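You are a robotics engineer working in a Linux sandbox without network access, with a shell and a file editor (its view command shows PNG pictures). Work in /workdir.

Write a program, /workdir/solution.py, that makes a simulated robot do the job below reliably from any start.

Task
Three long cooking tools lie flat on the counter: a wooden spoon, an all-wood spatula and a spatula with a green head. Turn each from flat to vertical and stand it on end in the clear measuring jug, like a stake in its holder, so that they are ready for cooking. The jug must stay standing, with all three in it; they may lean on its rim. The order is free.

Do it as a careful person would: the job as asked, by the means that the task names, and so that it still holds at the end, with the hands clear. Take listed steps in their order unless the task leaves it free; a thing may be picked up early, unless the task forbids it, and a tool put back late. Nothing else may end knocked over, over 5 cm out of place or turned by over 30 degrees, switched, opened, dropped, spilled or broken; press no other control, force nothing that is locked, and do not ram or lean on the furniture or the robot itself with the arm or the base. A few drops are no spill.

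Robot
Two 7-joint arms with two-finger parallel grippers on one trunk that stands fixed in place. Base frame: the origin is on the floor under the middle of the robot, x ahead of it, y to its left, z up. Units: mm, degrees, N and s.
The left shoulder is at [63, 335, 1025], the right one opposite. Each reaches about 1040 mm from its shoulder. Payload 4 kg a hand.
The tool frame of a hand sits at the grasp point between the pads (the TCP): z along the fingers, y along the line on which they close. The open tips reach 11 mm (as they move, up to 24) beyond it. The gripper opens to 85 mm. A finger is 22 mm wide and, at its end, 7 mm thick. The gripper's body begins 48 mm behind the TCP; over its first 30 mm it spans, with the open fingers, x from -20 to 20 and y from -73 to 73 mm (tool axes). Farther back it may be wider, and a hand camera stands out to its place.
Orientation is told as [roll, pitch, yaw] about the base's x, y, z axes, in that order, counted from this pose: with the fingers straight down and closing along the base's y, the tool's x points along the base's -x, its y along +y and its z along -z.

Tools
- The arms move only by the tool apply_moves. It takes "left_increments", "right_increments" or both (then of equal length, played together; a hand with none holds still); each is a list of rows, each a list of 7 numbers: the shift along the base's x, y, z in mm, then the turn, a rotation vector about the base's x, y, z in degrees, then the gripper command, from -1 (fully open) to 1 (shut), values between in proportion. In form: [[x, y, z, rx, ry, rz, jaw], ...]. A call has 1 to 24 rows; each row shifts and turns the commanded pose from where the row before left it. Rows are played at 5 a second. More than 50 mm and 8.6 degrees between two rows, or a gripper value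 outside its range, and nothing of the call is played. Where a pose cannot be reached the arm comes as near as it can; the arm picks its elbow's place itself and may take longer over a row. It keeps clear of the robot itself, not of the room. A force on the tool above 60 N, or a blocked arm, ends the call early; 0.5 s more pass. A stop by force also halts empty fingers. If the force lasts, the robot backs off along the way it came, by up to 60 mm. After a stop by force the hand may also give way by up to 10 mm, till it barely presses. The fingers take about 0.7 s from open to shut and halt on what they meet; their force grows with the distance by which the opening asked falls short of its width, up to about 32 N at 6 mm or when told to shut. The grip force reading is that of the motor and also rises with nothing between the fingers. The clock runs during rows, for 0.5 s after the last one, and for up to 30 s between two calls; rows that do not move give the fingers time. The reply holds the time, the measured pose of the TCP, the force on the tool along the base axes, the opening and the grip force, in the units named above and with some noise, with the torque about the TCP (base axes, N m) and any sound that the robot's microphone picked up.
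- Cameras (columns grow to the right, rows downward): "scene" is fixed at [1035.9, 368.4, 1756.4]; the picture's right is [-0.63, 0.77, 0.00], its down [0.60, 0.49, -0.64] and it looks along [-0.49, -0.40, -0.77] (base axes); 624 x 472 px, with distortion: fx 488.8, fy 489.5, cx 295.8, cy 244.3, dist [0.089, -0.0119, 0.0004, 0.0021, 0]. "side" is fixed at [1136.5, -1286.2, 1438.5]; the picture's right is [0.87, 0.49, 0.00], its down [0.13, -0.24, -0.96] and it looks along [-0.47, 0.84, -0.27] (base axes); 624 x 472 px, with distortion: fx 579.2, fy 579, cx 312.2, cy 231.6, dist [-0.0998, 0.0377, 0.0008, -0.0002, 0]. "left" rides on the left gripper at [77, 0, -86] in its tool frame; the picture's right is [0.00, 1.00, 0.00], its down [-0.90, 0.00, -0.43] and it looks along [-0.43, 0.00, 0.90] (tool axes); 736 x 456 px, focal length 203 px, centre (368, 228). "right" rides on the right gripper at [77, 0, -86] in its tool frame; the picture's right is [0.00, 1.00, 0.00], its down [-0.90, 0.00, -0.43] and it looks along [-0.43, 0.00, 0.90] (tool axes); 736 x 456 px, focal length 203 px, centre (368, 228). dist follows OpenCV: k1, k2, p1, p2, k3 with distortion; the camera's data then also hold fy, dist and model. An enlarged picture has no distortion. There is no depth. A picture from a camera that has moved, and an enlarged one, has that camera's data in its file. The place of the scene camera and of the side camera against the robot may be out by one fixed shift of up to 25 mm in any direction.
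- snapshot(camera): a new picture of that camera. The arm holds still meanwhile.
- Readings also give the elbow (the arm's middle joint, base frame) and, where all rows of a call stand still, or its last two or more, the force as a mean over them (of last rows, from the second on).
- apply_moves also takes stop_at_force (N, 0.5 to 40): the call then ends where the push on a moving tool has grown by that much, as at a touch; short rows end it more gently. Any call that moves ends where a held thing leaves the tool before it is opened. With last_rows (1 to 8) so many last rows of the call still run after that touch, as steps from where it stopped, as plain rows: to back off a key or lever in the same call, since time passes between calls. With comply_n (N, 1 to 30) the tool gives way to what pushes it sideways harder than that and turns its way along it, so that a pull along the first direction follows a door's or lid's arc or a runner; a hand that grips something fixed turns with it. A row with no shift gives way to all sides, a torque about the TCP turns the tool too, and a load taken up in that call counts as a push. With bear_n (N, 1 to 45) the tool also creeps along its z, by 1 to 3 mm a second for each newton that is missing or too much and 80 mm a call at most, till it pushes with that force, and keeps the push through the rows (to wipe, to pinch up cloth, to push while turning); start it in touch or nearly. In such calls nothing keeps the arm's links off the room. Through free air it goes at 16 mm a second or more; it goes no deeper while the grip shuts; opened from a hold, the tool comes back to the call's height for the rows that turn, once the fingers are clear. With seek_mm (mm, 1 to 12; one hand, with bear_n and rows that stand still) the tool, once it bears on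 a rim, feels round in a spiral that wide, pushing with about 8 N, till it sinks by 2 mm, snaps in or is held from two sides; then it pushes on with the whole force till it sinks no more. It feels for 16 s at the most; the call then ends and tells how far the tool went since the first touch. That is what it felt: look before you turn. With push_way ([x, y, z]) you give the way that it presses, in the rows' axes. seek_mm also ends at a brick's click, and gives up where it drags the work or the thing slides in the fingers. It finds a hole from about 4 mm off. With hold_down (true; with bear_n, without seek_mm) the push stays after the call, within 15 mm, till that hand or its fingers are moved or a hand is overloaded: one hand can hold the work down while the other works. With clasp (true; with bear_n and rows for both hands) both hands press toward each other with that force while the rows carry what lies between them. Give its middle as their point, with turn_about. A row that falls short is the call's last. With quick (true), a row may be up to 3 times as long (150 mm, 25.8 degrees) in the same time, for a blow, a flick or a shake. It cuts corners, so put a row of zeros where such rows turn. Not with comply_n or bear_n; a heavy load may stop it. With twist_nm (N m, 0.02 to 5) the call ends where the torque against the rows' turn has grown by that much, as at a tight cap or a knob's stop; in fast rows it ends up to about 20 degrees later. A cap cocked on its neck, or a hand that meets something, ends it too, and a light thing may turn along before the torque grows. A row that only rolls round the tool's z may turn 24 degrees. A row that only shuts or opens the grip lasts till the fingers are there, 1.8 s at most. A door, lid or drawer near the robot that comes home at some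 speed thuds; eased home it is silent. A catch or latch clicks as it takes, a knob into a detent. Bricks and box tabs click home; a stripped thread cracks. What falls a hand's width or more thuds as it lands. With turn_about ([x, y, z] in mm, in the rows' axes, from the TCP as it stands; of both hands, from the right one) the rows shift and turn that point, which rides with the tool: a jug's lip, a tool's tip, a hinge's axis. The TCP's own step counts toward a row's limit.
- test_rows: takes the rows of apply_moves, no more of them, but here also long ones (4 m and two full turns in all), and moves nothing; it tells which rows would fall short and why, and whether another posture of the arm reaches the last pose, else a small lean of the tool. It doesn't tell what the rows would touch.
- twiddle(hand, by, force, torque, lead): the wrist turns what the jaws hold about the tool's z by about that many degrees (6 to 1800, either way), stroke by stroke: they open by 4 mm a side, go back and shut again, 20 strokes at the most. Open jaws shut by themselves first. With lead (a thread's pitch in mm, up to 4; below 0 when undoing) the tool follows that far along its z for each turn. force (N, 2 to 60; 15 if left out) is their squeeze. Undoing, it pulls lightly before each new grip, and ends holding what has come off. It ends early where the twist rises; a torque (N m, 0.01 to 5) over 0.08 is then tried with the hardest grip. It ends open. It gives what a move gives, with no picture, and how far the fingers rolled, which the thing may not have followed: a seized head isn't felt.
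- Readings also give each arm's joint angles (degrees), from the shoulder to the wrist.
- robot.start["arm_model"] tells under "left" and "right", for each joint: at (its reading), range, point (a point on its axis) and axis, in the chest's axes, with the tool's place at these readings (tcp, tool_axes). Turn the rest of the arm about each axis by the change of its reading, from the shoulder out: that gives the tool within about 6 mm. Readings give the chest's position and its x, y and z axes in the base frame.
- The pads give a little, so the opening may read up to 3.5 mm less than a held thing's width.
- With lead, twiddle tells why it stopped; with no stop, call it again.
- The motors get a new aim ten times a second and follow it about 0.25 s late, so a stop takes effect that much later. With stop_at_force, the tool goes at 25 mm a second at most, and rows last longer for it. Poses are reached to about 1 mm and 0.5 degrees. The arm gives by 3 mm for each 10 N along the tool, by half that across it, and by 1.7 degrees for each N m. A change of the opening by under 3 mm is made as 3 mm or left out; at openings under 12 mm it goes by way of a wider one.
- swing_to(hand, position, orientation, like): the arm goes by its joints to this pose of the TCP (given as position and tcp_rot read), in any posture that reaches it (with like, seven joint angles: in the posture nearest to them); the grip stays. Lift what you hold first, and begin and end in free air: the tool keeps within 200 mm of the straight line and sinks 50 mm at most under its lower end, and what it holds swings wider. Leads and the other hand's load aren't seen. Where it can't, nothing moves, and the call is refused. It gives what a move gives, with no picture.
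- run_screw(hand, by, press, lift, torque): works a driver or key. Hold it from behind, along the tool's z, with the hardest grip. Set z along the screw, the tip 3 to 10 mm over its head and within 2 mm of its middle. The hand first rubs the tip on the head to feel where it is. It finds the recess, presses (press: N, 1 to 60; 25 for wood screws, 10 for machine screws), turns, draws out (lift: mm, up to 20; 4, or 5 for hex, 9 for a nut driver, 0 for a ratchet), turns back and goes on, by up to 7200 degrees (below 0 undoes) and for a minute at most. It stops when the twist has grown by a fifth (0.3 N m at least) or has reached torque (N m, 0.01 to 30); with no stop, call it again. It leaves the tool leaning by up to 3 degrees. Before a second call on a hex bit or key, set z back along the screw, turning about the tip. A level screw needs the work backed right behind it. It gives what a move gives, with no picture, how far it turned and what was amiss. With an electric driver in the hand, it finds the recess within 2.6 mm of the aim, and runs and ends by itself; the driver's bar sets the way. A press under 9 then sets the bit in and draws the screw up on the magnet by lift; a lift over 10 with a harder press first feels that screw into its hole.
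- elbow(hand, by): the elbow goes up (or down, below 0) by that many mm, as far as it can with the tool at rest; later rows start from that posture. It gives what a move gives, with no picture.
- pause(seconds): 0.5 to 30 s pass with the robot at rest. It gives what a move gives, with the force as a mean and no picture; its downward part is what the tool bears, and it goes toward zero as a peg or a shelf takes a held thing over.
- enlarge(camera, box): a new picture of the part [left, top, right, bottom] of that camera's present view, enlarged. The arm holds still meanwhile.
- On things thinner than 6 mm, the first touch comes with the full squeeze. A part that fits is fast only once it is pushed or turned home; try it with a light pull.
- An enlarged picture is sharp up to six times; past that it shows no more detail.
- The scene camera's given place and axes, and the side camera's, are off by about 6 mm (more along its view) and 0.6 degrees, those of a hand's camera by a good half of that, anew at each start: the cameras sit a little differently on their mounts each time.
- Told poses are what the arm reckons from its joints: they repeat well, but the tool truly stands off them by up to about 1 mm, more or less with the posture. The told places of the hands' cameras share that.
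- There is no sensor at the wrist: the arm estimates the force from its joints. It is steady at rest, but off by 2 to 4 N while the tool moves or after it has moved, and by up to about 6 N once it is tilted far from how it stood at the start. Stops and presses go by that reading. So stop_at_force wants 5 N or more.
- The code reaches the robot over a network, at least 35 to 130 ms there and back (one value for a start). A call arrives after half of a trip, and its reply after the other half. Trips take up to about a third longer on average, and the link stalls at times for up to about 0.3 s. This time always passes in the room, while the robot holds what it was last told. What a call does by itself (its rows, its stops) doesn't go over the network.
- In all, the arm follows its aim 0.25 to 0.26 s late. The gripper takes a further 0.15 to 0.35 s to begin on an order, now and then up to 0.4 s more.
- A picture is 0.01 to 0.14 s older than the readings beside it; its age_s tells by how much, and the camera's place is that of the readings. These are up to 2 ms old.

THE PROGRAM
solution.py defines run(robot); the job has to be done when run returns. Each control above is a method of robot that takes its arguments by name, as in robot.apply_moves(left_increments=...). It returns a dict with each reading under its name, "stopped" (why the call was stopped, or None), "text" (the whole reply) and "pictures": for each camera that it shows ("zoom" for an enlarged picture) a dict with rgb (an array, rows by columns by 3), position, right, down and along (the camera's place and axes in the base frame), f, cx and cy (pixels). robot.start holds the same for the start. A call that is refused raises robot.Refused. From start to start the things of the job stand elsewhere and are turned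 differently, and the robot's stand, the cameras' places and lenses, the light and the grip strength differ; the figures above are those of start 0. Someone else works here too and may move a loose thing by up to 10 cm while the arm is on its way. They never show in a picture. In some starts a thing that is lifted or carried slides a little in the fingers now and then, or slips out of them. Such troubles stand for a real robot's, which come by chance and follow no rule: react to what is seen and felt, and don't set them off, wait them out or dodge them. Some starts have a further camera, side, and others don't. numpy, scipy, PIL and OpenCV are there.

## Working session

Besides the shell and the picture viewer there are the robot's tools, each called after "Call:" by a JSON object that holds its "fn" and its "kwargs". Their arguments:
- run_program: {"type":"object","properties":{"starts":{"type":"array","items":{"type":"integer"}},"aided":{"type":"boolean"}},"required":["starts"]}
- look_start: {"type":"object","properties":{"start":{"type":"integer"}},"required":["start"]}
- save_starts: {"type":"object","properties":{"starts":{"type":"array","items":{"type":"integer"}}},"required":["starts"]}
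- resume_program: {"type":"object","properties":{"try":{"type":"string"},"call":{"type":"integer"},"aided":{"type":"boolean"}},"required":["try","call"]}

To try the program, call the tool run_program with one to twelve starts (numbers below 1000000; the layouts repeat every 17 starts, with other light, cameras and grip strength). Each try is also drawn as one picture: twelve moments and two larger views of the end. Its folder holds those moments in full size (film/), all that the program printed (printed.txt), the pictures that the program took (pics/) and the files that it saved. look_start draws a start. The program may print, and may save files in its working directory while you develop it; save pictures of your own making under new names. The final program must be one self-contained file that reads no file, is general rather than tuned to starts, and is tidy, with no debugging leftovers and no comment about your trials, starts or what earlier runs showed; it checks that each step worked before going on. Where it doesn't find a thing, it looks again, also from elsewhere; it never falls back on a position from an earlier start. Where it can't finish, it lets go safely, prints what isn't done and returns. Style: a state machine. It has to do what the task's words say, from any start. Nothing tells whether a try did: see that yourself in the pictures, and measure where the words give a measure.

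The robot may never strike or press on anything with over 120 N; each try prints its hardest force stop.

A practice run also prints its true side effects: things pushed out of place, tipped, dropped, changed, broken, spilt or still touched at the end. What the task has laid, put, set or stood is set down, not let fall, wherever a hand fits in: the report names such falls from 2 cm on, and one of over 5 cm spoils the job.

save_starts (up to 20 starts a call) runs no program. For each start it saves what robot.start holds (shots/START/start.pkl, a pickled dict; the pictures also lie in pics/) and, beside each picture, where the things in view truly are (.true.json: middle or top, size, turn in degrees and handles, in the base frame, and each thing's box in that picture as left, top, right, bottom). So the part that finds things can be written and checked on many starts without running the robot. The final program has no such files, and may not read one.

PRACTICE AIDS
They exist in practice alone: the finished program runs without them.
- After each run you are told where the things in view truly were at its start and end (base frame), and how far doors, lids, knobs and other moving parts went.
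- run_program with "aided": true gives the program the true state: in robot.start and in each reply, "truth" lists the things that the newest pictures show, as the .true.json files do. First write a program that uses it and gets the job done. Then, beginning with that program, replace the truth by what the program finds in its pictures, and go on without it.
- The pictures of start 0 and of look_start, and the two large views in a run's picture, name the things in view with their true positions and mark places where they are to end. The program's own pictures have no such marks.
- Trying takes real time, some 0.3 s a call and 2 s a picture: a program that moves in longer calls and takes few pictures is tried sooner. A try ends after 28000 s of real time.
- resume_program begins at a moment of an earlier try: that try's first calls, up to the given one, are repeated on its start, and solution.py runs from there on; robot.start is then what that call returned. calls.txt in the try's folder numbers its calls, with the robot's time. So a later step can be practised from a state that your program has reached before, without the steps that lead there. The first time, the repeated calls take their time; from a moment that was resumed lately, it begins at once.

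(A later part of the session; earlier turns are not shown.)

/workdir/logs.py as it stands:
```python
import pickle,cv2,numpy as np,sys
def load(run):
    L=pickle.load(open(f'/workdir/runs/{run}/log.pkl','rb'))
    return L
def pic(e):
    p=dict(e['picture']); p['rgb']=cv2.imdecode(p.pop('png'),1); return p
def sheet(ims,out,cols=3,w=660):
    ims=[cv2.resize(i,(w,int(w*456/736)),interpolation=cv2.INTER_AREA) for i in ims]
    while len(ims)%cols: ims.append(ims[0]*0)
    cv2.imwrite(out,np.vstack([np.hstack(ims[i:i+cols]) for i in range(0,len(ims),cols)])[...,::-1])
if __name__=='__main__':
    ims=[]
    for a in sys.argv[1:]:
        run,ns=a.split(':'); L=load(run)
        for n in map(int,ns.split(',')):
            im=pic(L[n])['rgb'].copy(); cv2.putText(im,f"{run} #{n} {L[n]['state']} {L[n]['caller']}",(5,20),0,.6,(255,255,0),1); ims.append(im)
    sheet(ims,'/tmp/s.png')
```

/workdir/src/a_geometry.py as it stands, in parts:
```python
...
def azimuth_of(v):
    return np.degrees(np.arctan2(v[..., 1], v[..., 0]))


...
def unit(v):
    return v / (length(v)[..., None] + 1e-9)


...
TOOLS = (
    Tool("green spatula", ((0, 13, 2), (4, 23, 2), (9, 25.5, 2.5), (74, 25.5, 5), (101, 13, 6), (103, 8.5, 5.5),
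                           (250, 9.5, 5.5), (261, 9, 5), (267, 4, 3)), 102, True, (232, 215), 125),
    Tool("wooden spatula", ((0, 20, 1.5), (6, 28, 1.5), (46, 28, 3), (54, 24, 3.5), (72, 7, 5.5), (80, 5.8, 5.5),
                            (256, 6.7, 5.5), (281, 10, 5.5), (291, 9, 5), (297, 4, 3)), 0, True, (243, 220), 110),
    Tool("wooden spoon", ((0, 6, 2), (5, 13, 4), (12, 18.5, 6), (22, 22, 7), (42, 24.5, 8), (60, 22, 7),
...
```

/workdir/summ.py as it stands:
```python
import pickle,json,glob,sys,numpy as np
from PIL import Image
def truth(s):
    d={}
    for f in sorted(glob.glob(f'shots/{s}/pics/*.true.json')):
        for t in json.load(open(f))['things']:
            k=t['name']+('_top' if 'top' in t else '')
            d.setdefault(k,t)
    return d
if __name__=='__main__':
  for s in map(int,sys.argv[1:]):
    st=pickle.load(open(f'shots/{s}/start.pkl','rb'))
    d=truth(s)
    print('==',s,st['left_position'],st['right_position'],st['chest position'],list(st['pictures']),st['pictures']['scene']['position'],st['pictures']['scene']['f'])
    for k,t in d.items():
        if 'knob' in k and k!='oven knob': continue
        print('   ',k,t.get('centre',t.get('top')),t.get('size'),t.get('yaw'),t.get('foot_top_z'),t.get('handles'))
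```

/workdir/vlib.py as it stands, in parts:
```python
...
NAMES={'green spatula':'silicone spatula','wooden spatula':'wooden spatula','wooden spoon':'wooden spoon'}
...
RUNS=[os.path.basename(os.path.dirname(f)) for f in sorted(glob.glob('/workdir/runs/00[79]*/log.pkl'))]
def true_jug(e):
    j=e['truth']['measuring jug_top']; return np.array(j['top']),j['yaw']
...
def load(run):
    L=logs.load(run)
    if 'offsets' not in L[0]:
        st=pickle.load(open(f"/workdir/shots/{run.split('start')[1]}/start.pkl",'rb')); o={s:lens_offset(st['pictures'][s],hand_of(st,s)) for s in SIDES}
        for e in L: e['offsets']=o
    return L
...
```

View /tmp/s.png

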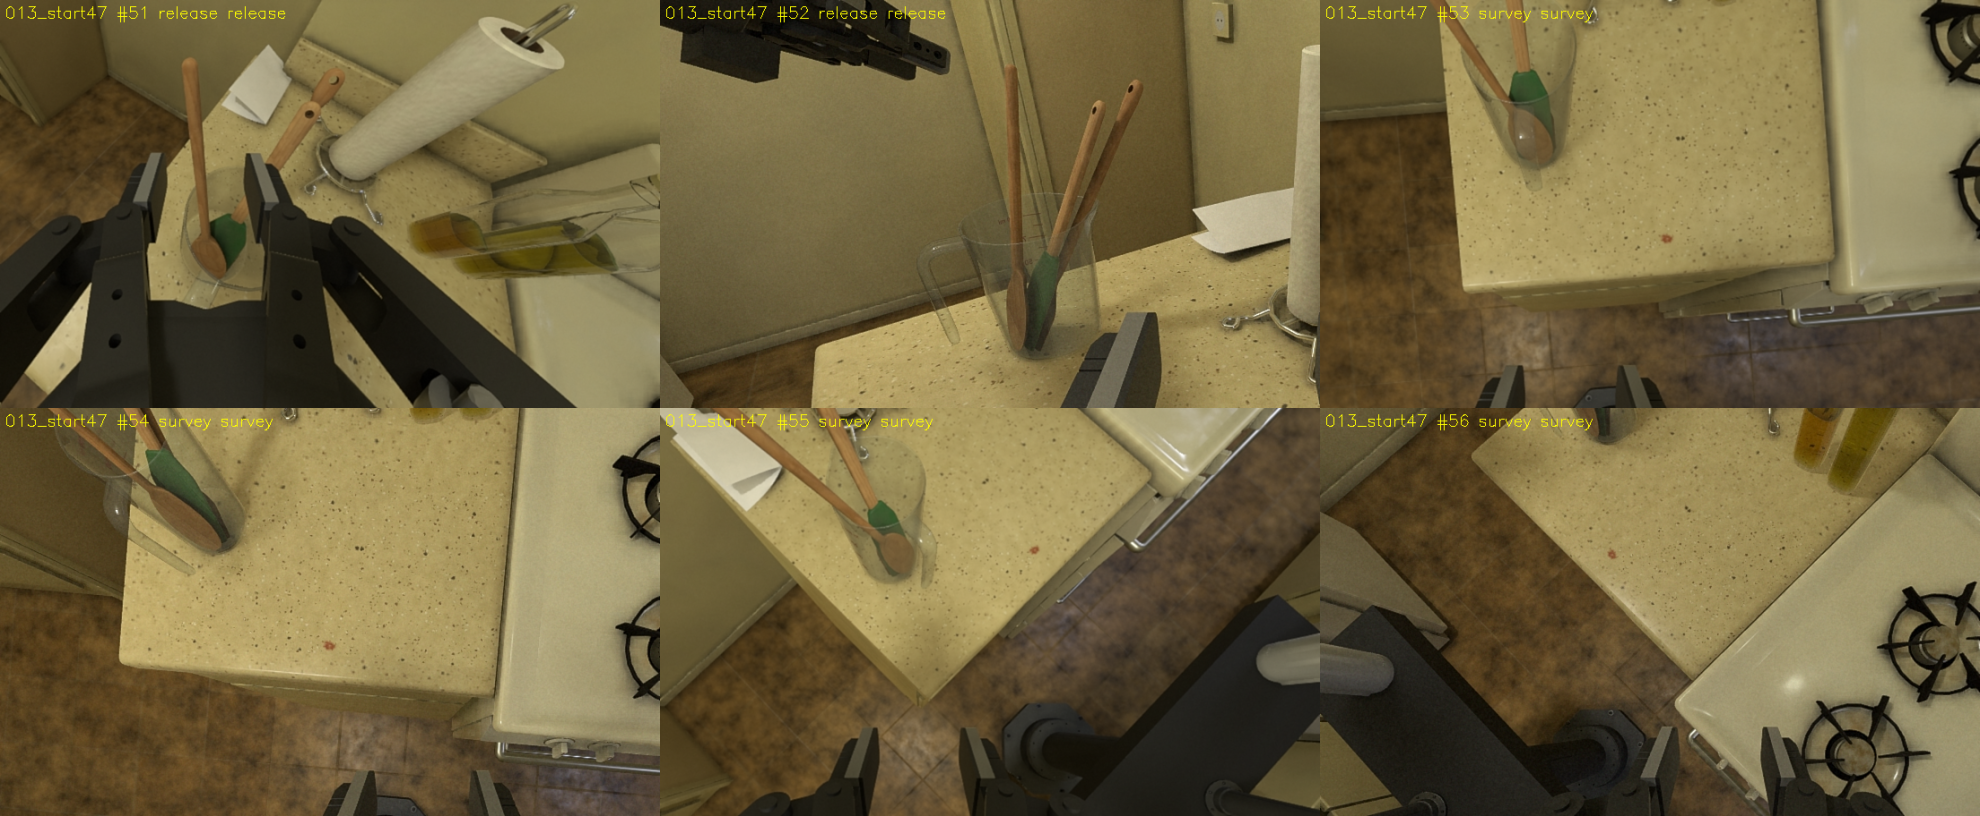

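```bash
cd /workdir; sed -n 128,215p runs/013_start47/trace.txt | cut -c1-200; python logs.py 013_start47:12,19,21,23,26,27
```

```text
APPROACH 140.6
      swing_to left 148.7 [ 562.  233. 1217.] [  1.   9.   4.  73. -22.  75.  27.] off 3.0 F [2.0, 0.8, 0.2] w 39.6  
      swing_to left 151.8 [ 657.  425. 1237.] [-29.  17.   2.  75. -53.  65.  74.] off 2.0 F [4.6, 0.7, 2.1] w 39.6  
      apply_moves right 153.3 [ 466. -153. 1259.] [ 29.   3.  -2.  69.  11.  85. -25.] off 1 F [-0.2, 1.5, 1.1] w 39.9  
      swing_to right 156.2 [ 580.  -94. 1162.] [ 22.  26.   1.  54.  -5.  86. -65.] off 2.0 F [-2.0, 1.4, 2.1] w 39.9  
      swing_to right 159.0 [ 679.  -75. 1032.] [  14.   49.    3.   37.  -22.   88. -107.] off 2.0 F [0.4, 1.9, 2.8] w 39.9  
GRASP 159.0
      pic 17 {'camera': 'right', 'box': [271, 82, 462, 311]}
    * see_lying 2.7 q 0.57
      apply_moves right 160.3 [678. -80. 982.] [  14.   48.    1.   47.  -20.   79. -104.] off 3 F [-0.3, 0.3, 1.3] w 39.9  
      apply_moves right 161.6 [677. -80. 960.] [  14.   49.    1.   50.  -20.   76. -103.] off 1 F [1.1, 0.4, 2.9] w 39.9  
      apply_moves right 164.7 [677. -81. 940.] [  13.   49.    0.   53.  -21.   72. -102.] off 14 F [0.6, -0.5, 2.5] w 39.9 stopped in row 12 (right hand): the force on the tool changed by as much as 
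      apply_moves right 165.4 [677. -80. 942.] [  13.   49.    0.   53.  -21.   73. -102.] off 1 F [-0.3, 1.7, 0.4] w 39.9  
      pic 18 {'camera': 'right', 'box': [201, 139, 533, 366]}
    * see_lying 0.4 q 0.36
      apply_moves right 166.9 [677. -80. 941.] [  13.   49.    0.   53.  -21.   73. -102.] off 1 F [-0.5, 1.6, 2.2] w 17.2  
CARRY 166.9
      apply_moves right 168.9 [ 677.  -81. 1031.] [  14.   48.    1.   39.  -20.   87. -107.] off 7 F [0.7, 1.2, -0.1] w 16.8  
      swing_to right 171.8 [ 758. -208. 1173.] [ 20.  40.  11.  33.   8.  81. -93.] off 2.0 F [-1.7, -0.1, 0.4] w 16.8  
      swing_to right 174.5 [ 778.  -76. 1212.] [ 36.  38.   2.  46.  46.  62. -88.] off 2.0 F [0.5, 0.1, -0.1] w 16.8  
      swing_to right 176.8 [ 738.   52. 1317.] [ 46.  31.   1.  61.  79.  45. -84.] off 1.0 F [1.4, 0.0, -0.8] w 16.8  
AIM 176.8
      pic 19 {'camera': 'left', 'box': [442, 0, 736, 196]}
    * find_held a 20.4 was 20.2 tip [-221.    0.  105.] was [-218.    0.  103.] q 0.37
      pic 20 {'camera': 'left', 'box': [341, 133, 498, 299]}
    * find_jug (array([797., 192.]), np.float64(180.0)) q 0.59
      swing_to right 180.0 [ 722.   74. 1312.] [ 53.  43.   2.  42.  76.  67. -66.] off 1.0 F [0.3, 0.2, 0.2] w 16.5  
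      swing_to right 181.2 [ 713.   80. 1374.] [ 53.  44.  -1.  31.  77.  69. -67.] off 2.0 F [-0.2, 1.7, -0.6] w 16.8  
      swing_to right 183.1 [ 709.  196. 1322.] [ 56.  51.  -4.  23.  73.  63. -66.] off 2.0 F [0.7, 1.7, -0.2] w 16.8  
INSERT 183.1
      pic 21 {'camera': 'left', 'box': [395, 0, 736, 239]}
    * find_held a 20.6 was 20.4 tip [-222.    0.  106.] was [-221.    0.  105.] q 0.38
      pic 22 {'camera': 'left', 'box': [342, 134, 501, 300]}
    * find_jug (array([797., 194.]), np.float64(180.0)) q 0.58
      apply_moves right 184.9 [ 707.  198. 1320.] [ 56.  50.  -4.  25.  73.  62. -67.] off 1 F [0.0, -0.3, 0.2] w 17.2  
      apply_moves right 188.2 [ 708.  196. 1253.] [ 57.  48.  -0.  41.  77.  57. -83.] off 3 F [-0.7, 1.7, -0.4] w 16.8  
      pic 23 {'camera': 'left', 'box': [390, 0, 734, 257]}
    * find_held a 20.6 was 20.6 tip [-220.   -0.  105.] was [-222.    0.  106.] q 0.39
      pic 24 {'camera': 'left', 'box': [343, 134, 502, 301]}
    * find_jug (array([797., 194.]), np.float64(177.0)) q 0.54
      apply_moves right 189.4 [ 708.  197. 1252.] [ 57.  49.   0.  40.  77.  58. -82.] off 1 F [0.8, 0.5, 0.5] w 16.5  
      apply_moves right 192.9 [ 706.  196. 1182.] [ 58.  49.   4.  52.  82.  54. -97.] off 3 F [-1.8, 1.6, 4.4] w 18.5  
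      apply_moves right 194.2 [ 707.  196. 1179.] [ 58.  49.   4.  52.  82.  54. -97.] off 24 F [0.8, 1.3, 0.3] w 18.5 stopped in row 4 (right hand): the force on the tool changed by as much as was as
RELEASE 194.2
      apply_moves right 195.4 [ 707.  196. 1180.] [ 58.  49.   4.  52.  82.  54. -97.] off 1 F [0.6, 1.6, 0.2] w 40.3  
      apply_moves right 196.9 [ 633.  196. 1194.] [  65.   43.    5.   63.   84.   59. -102.] off 5 F [0.1, 0.2, -0.3] w 40.3  
      pic 25 {'camera': 'left', 'box': [343, 134, 502, 301]}
    * find_jug (array([799., 194.]), np.float64(177.0)) q 0.55
      pic 26 {'camera': 'left', 'box': [373, 40, 576, 265]}
      pic 27 {'camera': 'right', 'box': [272, 120, 461, 370]}
    * fit_standing wooden spatula q -0.09
  SETBACK the wooden spatula is not seen standing
RECOVER 196.9
SURVEY 196.9
      swing_to right 200.2 [ 616.  -64. 1223.] [ 48.  23.   2.  66.  47.  72. -63.] off 1.0 F [0.5, 2.1, 0.8] w 40.3  
      swing_to right 202.9 [ 466. -152. 1260.] [ 29.   3.  -2.  69.  11.  85. -25.] off 2.0 F [-0.3, 2.3, 1.5] w 40.3  
      swing_to left 206.0 [ 561.  233. 1217.] [ -3.   9.  -2.  73. -21.  74.  26.] off 2.0 F [4.6, 1.1, 1.8] w 39.6  
      swing_to left 209.2 [ 466.  173. 1260.] [ 18.   2. -10.  70.  10.  85. -22.] off 10.0 F [3.9, 2.5, -0.7] w 39.6  
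      pic 28 {'camera': 'left', 'box': [227, 0, 622, 278]}
      pic 29 {'camera': 'right', 'box': [104, 0, 498, 278]}
    * find_jug (array([804., 200.]), np.float64(177.0)) q 0.52
    * fit_standing wooden spatula q -0.02
    * fit_standing green spatula q -0.03
    * search_lying green spatula [926. 203. 921.] q [0.12, -0.06]
    * search_lying wooden spatula [ 790. -209.  921.] q [0.4, 0.3]
    * search_lying wooden spoon [ 792. -211.  921.] q [0.49, 0.4]
    * search_lying green spatula [926. 203. 921.] q [0.12, -0.06]
    * search_lying wooden spatula [1040.  198.  921.] q [0.12, -0.02]
    * fit_standing green spatula q 0.21
    * fit_standing wooden spatula q 0.02
      swing_to right 217.2 [ 509. -239. 1234.] [ 6.  7.  0. 68. -8. 86. 18.] off 1.0 F [-0.5, 1.4, 2.5] w 40.3  
      swing_to right 220.1 [ 543. -347. 1237.] [-18.  12.   1.  66. -27.  88.  61.] off 1.0 F [-0.4, 2.1, 2.0] w 40.3  
      swing_to left 223.0 [ 510.  263. 1234.] [  1.   8.  -1.  67. -10.  88.  22.] off 4.0 F [1.6, 2.6, 0.7] w 39.6  
      swing_to left 225.9 [ 543.  377. 1238.] [-24.  14.  -2.  63. -27.  90.  64.] off 2.0 F [1.6, 1.5, -1.1] w 39.6  
      pic 30 {'camera': 'left', 'box': [203, 0, 647, 320]}
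      pic 31 {'camera': 'right', 'box': [84, 0, 529, 316]}
    * find_jug (array([800., 195.]), np.float64(177.0)) q 0.21
    * fit_standing wooden spatula q -0.04
    * fit_standing green spatula q -0.02
    * search_lying green spatula [ 775. -212.  921.] q [0.27, 0.02]
    * search_lying wooden spatula [ 790. -213.  921.] q [0.28, 0.34]
    * search_lying wooden spoon [ 791. -213.  921.] q [0.29, 0.38]
    * search_lying green spatula [910. 135. 921.] q [0.12, -0.02]
    * search_lying wooden spatula [1015.   91.  921.] q [0.11, 0.0]
    * fit_standing green spatula q 0.19
    * fit_standing wooden spatula q 0.02
      swing_to right 234.1 [ 456. -254. 1183.] [ 3. -3. -9. 88.  2. 74.  5.] off 10.0 F [0.6, 0.5, 1.3] w 40.3  
      swing_to right 237.6 [ 396. -200. 1175.] [ 41. -17.  -2. 110.  29.  59. -51.] off 3.0 F [1.0, 0.5, 1.3] w 40.3  
```

View /tmp/s.png

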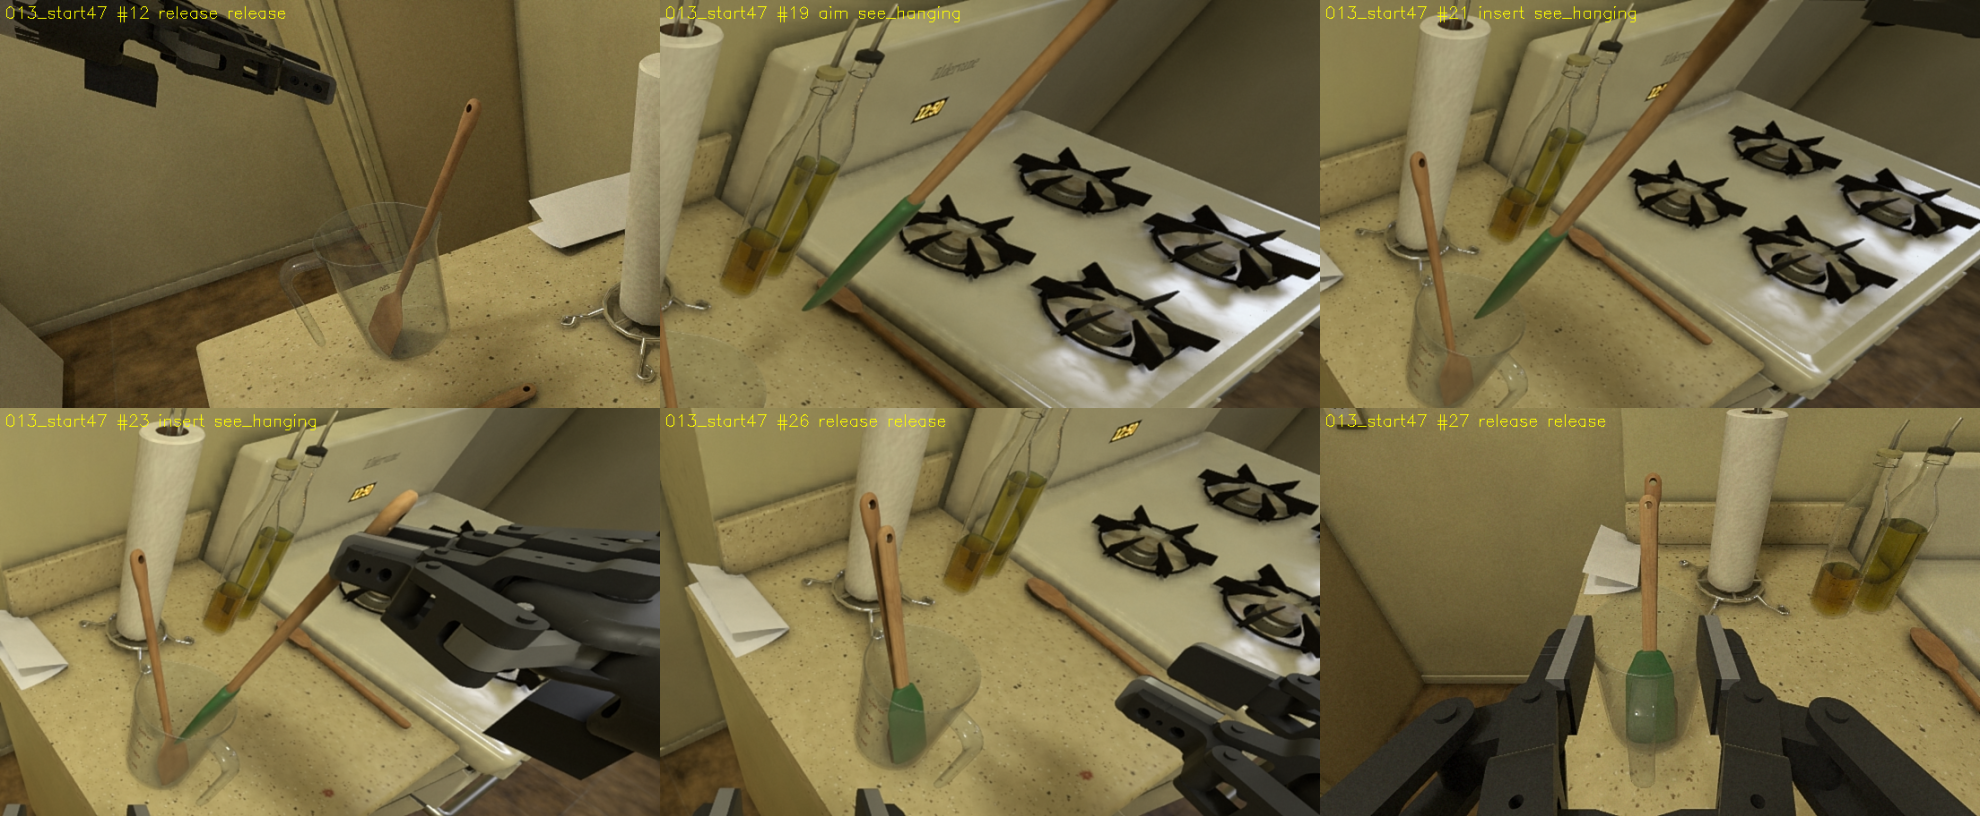

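```bash
cd /workdir; ls runs/*/log.pkl | wc -l; ls runs/*/log.pkl | sed 's/_start.*//' | uniq -c; cat vlib.py; cat ts.py; cat tp4.py; python - <<'E'
import logs,numpy as np
L=logs.load('010_start30') if __import__('os').path.exists('/workdir/runs/010_start30/log.pkl') else None
print(L and L[-1].keys(), L and L[-1]['truth'])
E
```

```text
61
      1 runs/002
      1 runs/003
      4 runs/004
      1 runs/006
      8 runs/007
      6 runs/008
     12 runs/009
      4 runs/011
     12 runs/012
     12 runs/013
import glob,os
os.environ['OMP_NUM_THREADS']='1'; os.environ['OPENBLAS_NUM_THREADS']='1'
from logs import *
cv2.setNumThreads(1)
exec(compile(''.join(open(f).read() for f in sorted(glob.glob('/workdir/src/*.py'))),'solution','exec'))
np.set_printoptions(precision=1,suppress=True,linewidth=170)
NAMES={'green spatula':'silicone spatula','wooden spatula':'wooden spatula','wooden spoon':'wooden spoon'}
BYNAME={t.name:t for t in TOOLS}
RUNS=[os.path.basename(os.path.dirname(f)) for f in sorted(glob.glob('/workdir/runs/00[79]*/log.pkl'))]
def true_jug(e):
    j=e['truth']['measuring jug_top']; return np.array(j['top']),j['yaw']
def draw(im,v,pts,col=(255,0,255),k=1):
    for u in project(v.picture,v.pose,pts.reshape(-1,3)):
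        if np.abs(u).max()<1e4: cv2.circle(im,tuple(((u+.5)*k*16-8).astype(int)),16,col,-1,cv2.LINE_AA,4)
import logs
OFFS={}
def hand_of(st,side):
    return pose_of(Rotation.from_euler("xyz", st[side + "_tcp_rot"], degrees=True).as_matrix() @ FINGERS_DOWN, st[side + "_position"])
def load(run):
    L=logs.load(run)
    if 'offsets' not in L[0]:
        st=pickle.load(open(f"/workdir/shots/{run.split('start')[1]}/start.pkl",'rb')); o={s:lens_offset(st['pictures'][s],hand_of(st,s)) for s in SIDES}
        for e in L: e['offsets']=o
    return L
def view(e):
    return View(pic(e),e['offsets'][e['camera']],np.vstack([spheres_at(e['hands'][s],hand_spheres(e['openings'][s])) for s in SIDES]))
def true_lying(e,tool):
    t=e['truth'][NAMES[tool.name]]
    if t['foot_top_z'][1]>950: return None
    c=np.array(t['centre']); c[2]=921
    return lying(c+heading(t['yaw'])*tool.size/2,t['yaw']+180)
def lerr(tool,pose,true):
    p=carry_points(np.linalg.inv(true)@pose,np.array([(tool.size/2,0,0)]))[0]
    return [p[0]-tool.size/2,p[1],wrap(azimuth_of(pose[:3,0])-azimuth_of(true[:3,0]))]
def outline(tool,pose):
    s=np.linspace(0,tool.size,30); w,_=tool.section(s)
    return carry_points(pose,np.vstack([np.column_stack([s,k*w,0*s]) for k in(1,-1)]))
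def serr(e,tool,pose):
    t=e['truth'][NAMES[tool.name]]; P=carry_points(np.linalg.inv(pose),np.array([t['centre'],t['handles'][0]]))
    return length(P[:,1:])
def is_standing(e,tool):
    t=e['truth'][NAMES[tool.name]]; return t['foot_top_z'][1]>1100 and t['foot_top_z'][0]<940
from vlib import *
import vlib,time
LOGS={r:load(r) for r in RUNS}
for a in sys.argv[1:]:
    vlib.HAZE_K,P['k'],P['eps']=map(float,a.split(','))
    res=[]; t0=time.time(); bad=0; W=[]
    for run,L in LOGS.items():
        for n,e in enumerate(L):
            if e['caller']=='see_jug' and e['state']!='insert':
                v=view(e); c,y=true_jug(e); d=unit((c-place(v.pose))*(1,1,0))[:2]
                g=grid(c[0]+np.arange(-42,43,6),c[1]+np.arange(-42,43,6),(y,))
                b,m=fit(lambda q,s:jug_match(q,v,s),g,(4,4,6))
                far=g[length(g[:,:2]-b[:2])>20]; b2,m2=fit(lambda q,s:jug_match(q,v,s)-(length(q[:,:2]-b[:2])<15),far,(4,4,6))
                err=b[:2]-c[:2]; W.append((err@d,err@(-d[1],d[0]),wrap(b[2]-y),m,m2))
                if length(err)>13 or m2>.75*m: print('  ',run,n,np.round(W[-1],2).tolist())
            if e['caller']!='survey' or e['camera']!='left' or 0<n<len(L)-4: continue
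            V=[view(e),view(L[n+1])]; c,y=true_jug(e)
            g=grid(range(470,1000,7),range(-330,400,7),(0,))
            both=lambda q,s:np.mean([jug_match(q,v,s) for v in V],axis=0)
            M=np.concatenate([both(p,5) for p in np.array_split(g,8)]); b=g[M.argmax()]; m=M.max(); m2=M[length(g-b)>30].max()
            R=[fit(lambda q,s:jug_match(q,v,s),b+grid((-8,-4,0,4,8),(-8,-4,0,4,8),range(0,360,6)),(3,3,4)) for v in V]
            B=np.array([r[0] for r in R]); err=B[:,:2]-c[:2]; bad+=(np.abs(wrap(B[:,2]-y))>12).sum()
            res.append((*err[0],*err[1],*err.mean(0),m,m2))
            if m2>.7*m or np.abs(err).max()>10: print(run,n,err.ravel(),wrap(B[:,2]-y),np.round([m,m2,R[0][1],R[1][1]],2).tolist())
    res=np.array(res); W=np.array(W); np.set_printoptions(precision=2)
    print(a,'SURVEY mean',res.mean(0),'sd',res.std(0),'bad yaw',bad,'\n   WATCH',W.mean(0),W.std(0),'min',W[:,3].min().round(2),'max2',W[:,4].max().round(2),round(time.time()-t0))
from tp import *
bad=[b for f in sys.argv[1:] for b in pickle.load(open(f,'rb'))] if len(sys.argv)>1 else [(n,None,[]) for n in range(17)]
for n,poses,stood in bad:
    room,arms,d=layout(n)
    if poses: room.poses={BYNAME[k]:p for k,p in poses.items()}; room.stood=[BYNAME[k] for k in stood]
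    g=[round(float(room.clear_above(t,room.poses[t][None],[])[0])) for t in room.waiting()]
    t0=time.time(); log=[]; ok=finish(room,arms,log); print('==',n,ok,round(time.time()-t0),g,[(j.tool.name[:10],j.side[0],round(float(j.cost),1))+(() if j.into_jug else (round(np.linalg.inv(j.grip)[0,3]),round(np.degrees(np.arctan2(-j.grip[2,0],j.grip[0,0]))),round(azimuth_of(j.goal[:3,0])))) for j in log])
None None
```

```bash
cd /workdir; cat tp.py; python - <<'E'
from vlib import *
L=load(RUNS[-1]); print(L[-1]['truth'])
for run in RUNS:
    L=load(run); e=L[-1]; c,y=true_jug(e)
    out=[]
    for t in TOOLS:
        T=e['truth'][NAMES[t.name]]
        d=unit(np.array(T['handles'][0])-T['centre']); 
        out.append(f"{t.name[:10]} lean {np.degrees(np.arccos(d[2])):.0f} az {azimuth_of(d):.0f} z {T['centre'][2]:.0f}")
    print(run,'jug yaw',y,'|',' | '.join(out))
    print('      ',[l.strip() for l in open(f'runs/{run}/printed.txt') if 'lean=' in l and 'TURN' not in l and 1] and [(l.split()[0][:6]+l.split()[1][:4],l.split('facing=')[1].split()[0],l.split('lean=')[1].split()[0]) for l in open(f'runs/{run}/printed.txt') if 'lean=' in l and 'TURN' not in l])
E
```

```text
"""planner coverage: target tool moved / dropped"""
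import sys,time,pickle,copy
from vlib import *
from summ import truth as truth_of
KNOB={0:(505,-385),1:(405,-435),2:(455,-385),3:(405,-335),4:(505,-385),5:(505,-385),6:(505,-385),7:(455,-435),8:(455,-385),9:(455,-335),10:(505,-385),11:(555,-385),12:(455,-385),13:(555,-385),14:(505,-435),15:(455,-435),16:(455,-435)}
def layout(n):
    st=pickle.load(open(f'/workdir/shots/{n}/start.pkl','rb')); d=truth_of(n); room=Room()
    for tool in TOOLS:
        t=d[NAMES[tool.name]]; c=np.array(t['centre']); c[2]=921
        room.poses[tool]=lying(c+heading(t['yaw'])*tool.size/2,t['yaw']+180)
    j=d['measuring jug_top']; room.jug=Jug(np.array(j['top']),j['yaw']); room.mark_out()
    return room,{k:Arm(st,k) for k in SIDES},d
def plausible(n,room,tool,pose):
    kx,ky=KNOB[n]; sp=spheres_at(pose,tool.spheres); R=copy.copy(room); R.back=kx+440
    return R.gaps(sp,room.tool_spheres(set(room.poses)-{tool})).min()>5 and sp[:,1].min()>ky+160 and sp[:,0].min()>kx+15 and sp[:,1].max()<ky+690
def mid(tool,p): return place(p)+p[:3,0]*tool.size/2
def finish(room,arms,log):
    for _ in range(8):
        if not room.waiting(): return True
        room.mark_out()
        try: job=next_job(room,arms)
        except Setback: return False
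        log.append(job)
        if job.into_jug: room.poses[job.tool]=shifted(job.goal,room.jug.centre); room.stood.append(job.tool)
        else: room.poses[job.tool]=job.goal; room.turned.append(job.tool)
def cases(n,k,ang,seed=100):
    room,arms,d=layout(n); rng=np.random.default_rng(seed+n); states=[]
    while room.waiting():
        job=next_job(room,arms); states.append((copy.deepcopy(room),job.tool))
        if job.into_jug: room.poses[job.tool]=shifted(job.goal,room.jug.centre); room.stood.append(job.tool)
        else: room.poses[job.tool]=job.goal; room.turned.append(job.tool)
    for i in range(k):
        R,tool=states[i%len(states)]; R=copy.deepcopy(R)
        for _ in range(200):
            p=R.poses[tool]; az=azimuth_of(p[:3,0])+rng.uniform(-ang,ang)
            q=lying(mid(tool,p)+heading(rng.uniform(0,360))*rng.uniform(55,100)-heading(az)*tool.size/2,az)
            if plausible(n,R,tool,q): R.poses[tool]=q; yield R,arms,tool; break
if __name__=='__main__':
    part,k,ang=map(int,sys.argv[1:4]); bad=[]; tot=0; turns=0; t0=time.time()
    for n in range(part,17,2):
        for R,arms,tool in cases(n,k,ang):
            if hasattr(R,'extend'): R.extend()
            tot+=1; R0=copy.deepcopy(R); log=[]
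            if not finish(R,arms,log):
                bad.append((n,{t.name:p for t,p in R0.poses.items()},[t.name for t in R0.stood]))
                print(n,'back',round(R.back),'jug',R.jug.centre[:2],[(t.name,mid(t,R.poses[t])[:2].round(),round(azimuth_of(R.poses[t][:3,0]))) for t in R.waiting()],len(log))
            turns+=sum(not j.into_jug for j in log)
    print('bad',len(bad),'of',tot,'turns',turns,'s',round(time.time()-t0)); pickle.dump(bad,open(f'/tmp/bad{part}.pkl','wb'))
{'wooden spoon': {'name': 'wooden spoon', 'centre': [723.0, 123.0, 1065.0], 'size': [299.0, 48.0, 16.0], 'yaw': -32.0, 'tilt': 99, 'foot_top_z': [915.0, 1216.0], 'handles': [[712.0, 131.0, 1123.0]]}, 'measuring jug_top': {'name': 'measuring jug', 'top': [769.0, 98.0, 919.0], 'size': [72.0, 72.0], 'yaw': 107.0}, 'wooden spatula': {'name': 'wooden spatula', 'centre': [754.0, 48.0, 1066.0], 'size': [297.0, 57.0, 11.0], 'yaw': 80.0, 'tilt': 99, 'foot_top_z': [917.0, 1214.0], 'handles': [[752.0, 39.0, 1126.0]]}, 'silicone spatula': {'name': 'silicone spatula', 'centre': [817.0, 86.0, 1050.0], 'size': [266.0, 54.0, 13.0], 'yaw': 165.0, 'tilt': 78, 'foot_top_z': [918.0, 1181.0], 'handles': [[826.0, 83.0, 1098.0]]}, 'rear left burner knob': {'name': 'rear left burner knob', 'centre': [455.0, -435.0, 837.0], 'handles': [[446.0, -435.0, 840.0]], 'moves': 'turns', 'axis': [-0.95, 0.0, 0.32], 'pivot': [465.0, -435.0, 834.0], 'now': 0.0, 'shut_open': [0.0, 180.0]}, 'measuring jug': {'name': 'measuring jug', 'centre': [765.0, 112.0, 987.0], 'size': [173.0, 120.0, 145.0], 'yaw': 107.0, 'tilt': 0, 'foot_top_z': [915.0, 1060.0], 'handles': [[741.0, 189.0, 995.0]]}, 'oil pourer': {'name': 'oil pourer', 'centre': [905.0, -125.0, 1189.0], 'size': [29.0, 29.0, 41.0], 'yaw': 12.0, 'tilt': 0, 'foot_top_z': [1168.0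, 1209.0]}, 'olive oil bottle': {'name': 'olive oil bottle', 'centre': [905.0, -125.0, 1041.0], 'size': [55.0, 55.0, 252.0], 'yaw': 12.0, 'tilt': 0, 'foot_top_z': [915.0, 1167.0]}, 'canola oil bottle': {'name': 'canola oil bottle', 'centre': [916.0, -197.0, 1041.0], 'size': [55.0, 55.0, 252.0], 'yaw': 12.0, 'tilt': 0, 'foot_top_z': [915.0, 1167.0]}, 'paper towel roll': {'name': 'paper towel roll', 'centre': [972.0, 31.0, 1068.0], 'size': [82.0, 82.0, 276.0], 'yaw': 0.0, 'tilt': 1, 'foot_top_z': [930.0, 1207.0]}, 'paper towel holder': {'name': 'paper towel holder', 'centre': [970.0, 32.0, 1081.0], 'size': [220.0, 179.0, 335.0], 'yaw': 0.0, 'tilt': 0, 'foot_top_z': [913.0, 1249.0]}, 'utensil drawer': {'name': 'utensil drawer', 'centre': [712.0, -9.0, 753.0], 'handles': [[543.0, -9.0, 701.0]], 'moves': 'slides', 'axis': [-1.0, 0.0, 0.0], 'now': 0.0, 'shut_open': [0.0, 360.0]}, 'paper napkin': {'name': 'paper napkin', 'centre': [1087.0, 218.0, 929.0], 'corners': [[1186.0, 267.0, 916.0], [986.0, 267.0, 915.0], [987.0, 169.0, 931.0], [1185.0, 169.0, 917.0]], 'top_z': 961.0, 'own_corners': [[986.0, 267.0, 915.0], [991.0, 265.0, 961.0], [1191.0, 258.0, 954.0], [1186.0, 267.0, 916.0]], 'lies_open': 0.51}, 'burner grate': {'name': 'burner grate', 'centre': [850.0, -542.0, 931.0], 'size': [194.0, 218.0, 27.0], 'yaw': -9.0, 'tilt': 0, 'foot_top_z': [918.0, 945.0]}, 'front left burner knob': {'name': 'front left burner knob', 'centre': [455.0, -515.0, 837.0], 'handles': [[446.0, -515.0, 840.0]], 'moves': 'turns', 'axis': [-0.95, 0.0, 0.32], 'pivot': [465.0, -515.0, 834.0], 'now': 0.0, 'shut_open': [0.0, 180.0]}}
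007_start0 jug yaw -155.0 | green spat lean 14 az 20 z 1048 | wooden spa lean 9 az -114 z 1066 | wooden spo lean 16 az 101 z 1064
       [('greenspat', '15', '15'), ('woodenspat', '60', '-120'), ('woodenspoo', '30', '120'), ('woodenspoo', '30', '120'), ('woodenspoo', '30', '120'), ('woodenspoo', '30', '120'), ('woodenspoo', '30', '120'), ('woodenspoo', '30', '120'), ('woodenspoo', '30', '120')]
007_start1 jug yaw 21.0 | green spat lean 12 az 29 z 1049 | wooden spa lean 10 az -107 z 1065 | wooden spo lean 92 az -170 z 923
       [('greenspat', '15', '15'), ('greenspat', '15', '15'), ('woodenspat', '75', '-105'), ('woodenspat', '75', '-105'), ('woodenspat', '75', '-105'), ('woodenspat', '75', '-105'), ('woodenspat', '75', '-105'), ('woodenspoo', '60', '150'), ('woodenspoo', '45', '135'), ('woodenspoo', '45', '135'), ('woodenspoo', '45', '135')]
007_start12 jug yaw 113.0 | green spat lean 89 az 180 z 921 | wooden spa lean 90 az 180 z 921 | wooden spo lean 92 az 4 z 923
       [('greenspat', '0', '0'), ('greenspat', '0', '0'), ('greenspat', '0', '0'), ('greenspat', '0', '0'), ('greenspat', '0', '0'), ('greenspat', '0', '0'), ('greenspat', '0', '0'), ('greenspat', '0', '0'), ('greenspat', '0', '0')]
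007_start15 jug yaw -4.0 | green spat lean 89 az -71 z 921 | wooden spa lean 14 az 32 z 1063 | wooden spo lean 14 az -146 z 1064
       [('woodenspat', '30', '30'), ('woodenspat', '30', '30'), ('woodenspoo', '30', '-150'), ('woodenspoo', '30', '-150'), ('greenspat', '75', '-105'), ('greenspat', '75', '-105'), ('greenspat', '75', '-105'), ('greenspat', '75', '-105'), ('greenspat', '75', '-105'), ('greenspat', '75', '-105'), ('greenspat', '75', '-105')]
007_start2 jug yaw 0.0 | green spat lean 12 az 0 z 1049 | wooden spa lean 9 az -122 z 1066 | wooden spo lean 15 az 122 z 1064
       [('greenspat', '0', '0'), ('greenspat', '0', '0'), ('greenspat', '0', '0'), ('woodenspat', '60', '-120'), ('woodenspoo', '45', '135'), ('woodenspoo', '45', '135')]
007_start6 jug yaw 32.0 | green spat lean 13 az 0 z 1049 | wooden spa lean 12 az -135 z 1065 | wooden spo lean 15 az 86 z 1064
       [('greenspat', '0', '0'), ('woodenspat', '45', '-135'), ('woodenspoo', '15', '105'), ('woodenspoo', '15', '105')]
007_start7 jug yaw 77.0 | green spat lean 12 az 29 z 1050 | wooden spa lean 9 az 167 z 1066 | wooden spo lean 19 az -108 z 1062
       [('greenspat', '0', '0'), ('greenspat', '0', '0'), ('greenspat', '0', '0'), ('greenspat', '0', '0'), ('greenspat', '0', '0'), ('greenspat', '0', '0'), ('greenspat', '30', '30'), ('woodenspat', '-15', '165'), ('woodenspoo', '44', '-90')]
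007_start9 jug yaw 51.0 | green spat lean 14 az 15 z 1049 | wooden spa lean 90 az -6 z 921 | wooden spo lean 28 az -132 z 1052
       [('greenspat', '15', '15'), ('greenspat', '15', '15'), ('greenspat', '15', '15'), ('greenspat', '15', '15'), ('greenspat', '15', '15'), ('greenspat', '15', '15'), ('greenspat', '15', '15'), ('greenspat', '15', '15'), ('greenspat', '15', '15'), ('woodenspoo', '45', '-135')]
009_start18 jug yaw 21.0 | green spat lean 13 az -165 z 1049 | wooden spa lean 12 az 58 z 1064 | wooden spo lean 15 az -53 z 1065
       [('woodenspat', '60', '60'), ('greenspat', '15', '-165'), ('woodenspoo', '30', '-60'), ('woodenspoo', '74', '-60')]
009_start19 jug yaw 0.0 | green spat lean 15 az 180 z 1048 | wooden spa lean 16 az 33 z 1062 | wooden spo lean 14 az -90 z 1065
       [('woodenspat', '30', '30'), ('greenspat', '0', '180'), ('woodenspoo', '44', '-90')]
009_start20 jug yaw 99.0 | green spat lean 10 az -153 z 1050 | wooden spa lean 15 az 79 z 1063 | wooden spo lean 17 az -50 z 1064
       [('woodenspat', '75', '75'), ('greenspat', '30', '-150'), ('woodenspoo', '30', '-60')]
009_start21 jug yaw -4.0 | green spat lean 12 az 11 z 1049 | wooden spa lean 8 az -117 z 1066 | wooden spo lean 15 az 130 z 1064
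       [('greenspat', '15', '15'), ('woodenspat', '60', '-120'), ('woodenspoo', '45', '135')]
009_start22 jug yaw 30.0 | green spat lean 13 az 10 z 1049 | wooden spa lean 10 az -119 z 1066 | wooden spo lean 27 az -165 z 1239
       [('greenspat', '15', '15'), ('woodenspat', '60', '-120'), ('woodenspoo', '45', '135')]
009_start25 jug yaw 2.0 | green spat lean 12 az -163 z 1050 | wooden spa lean 33 az 140 z 1045 | wooden spo lean 13 az -117 z 1065
       [('greenspat', '0', '0'), ('woodenspat', '-30', '-30'), ('woodenspat', '-30', '-30'), ('woodenspat', '-30', '-30'), ('woodenspoo', '14', '-120'), ('woodenspoo', '14', '-120'), ('woodenspoo', '14', '-120'), ('woodenspoo', '14', '-120'), ('woodenspoo', '14', '-120'), ('woodenspoo', '14', '-120')]
009_start26 jug yaw 52.0 | green spat lean 11 az 32 z 1049 | wooden spa lean 8 az -166 z 1066 | wooden spo lean 15 az -67 z 1065
       [('greenspat', '30', '30'), ('woodenspoo', '15', '-75'), ('woodenspat', '15', '-165')]
009_start28 jug yaw 0.0 | green spat lean 11 az 0 z 1050 | wooden spa lean 9 az -139 z 1066 | wooden spo lean 14 az 146 z 1065
       [('greenspat', '0', '0'), ('woodenspat', '45', '-135'), ('woodenspoo', '30', '120')]
009_start30 jug yaw 176.0 | green spat lean 11 az -117 z 1050 | wooden spa lean 7 az 164 z 1066 | wooden spo lean 14 az -51 z 1065
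       [('woodenspat', '0', '0'), ('woodenspoo', '59', '-75'), ('greenspat', '60', '-120')]
009_start31 jug yaw 96.0 | green spat lean 18 az -153 z 1046 | wooden spa lean 13 az 54 z 1064 | wooden spo lean 15 az -50 z 1065
       [('greenspat', '0', '0'), ('woodenspat', '45', '45'), ('woodenspoo', '30', '-60')]
009_start32 jug yaw -4.0 | green spat lean 12 az 17 z 1049 | wooden spa lean 10 az -117 z 1065 | wooden spo lean 15 az 113 z 1065
       [('greenspat', '15', '15'), ('woodenspat', '60', '-120'), ('woodenspoo', '30', '120')]
009_start33 jug yaw 107.0 | green spat lean 11 az -18 z 1050 | wooden spa lean 9 az -103 z 1066 | wooden spo lean 13 az 144 z 1065
       [('greenspat', '-15', '-15'), ('woodenspat', '30', '-150'), ('woodenspoo', '15', '105'), ('woodenspat', '75', '-105')]
```

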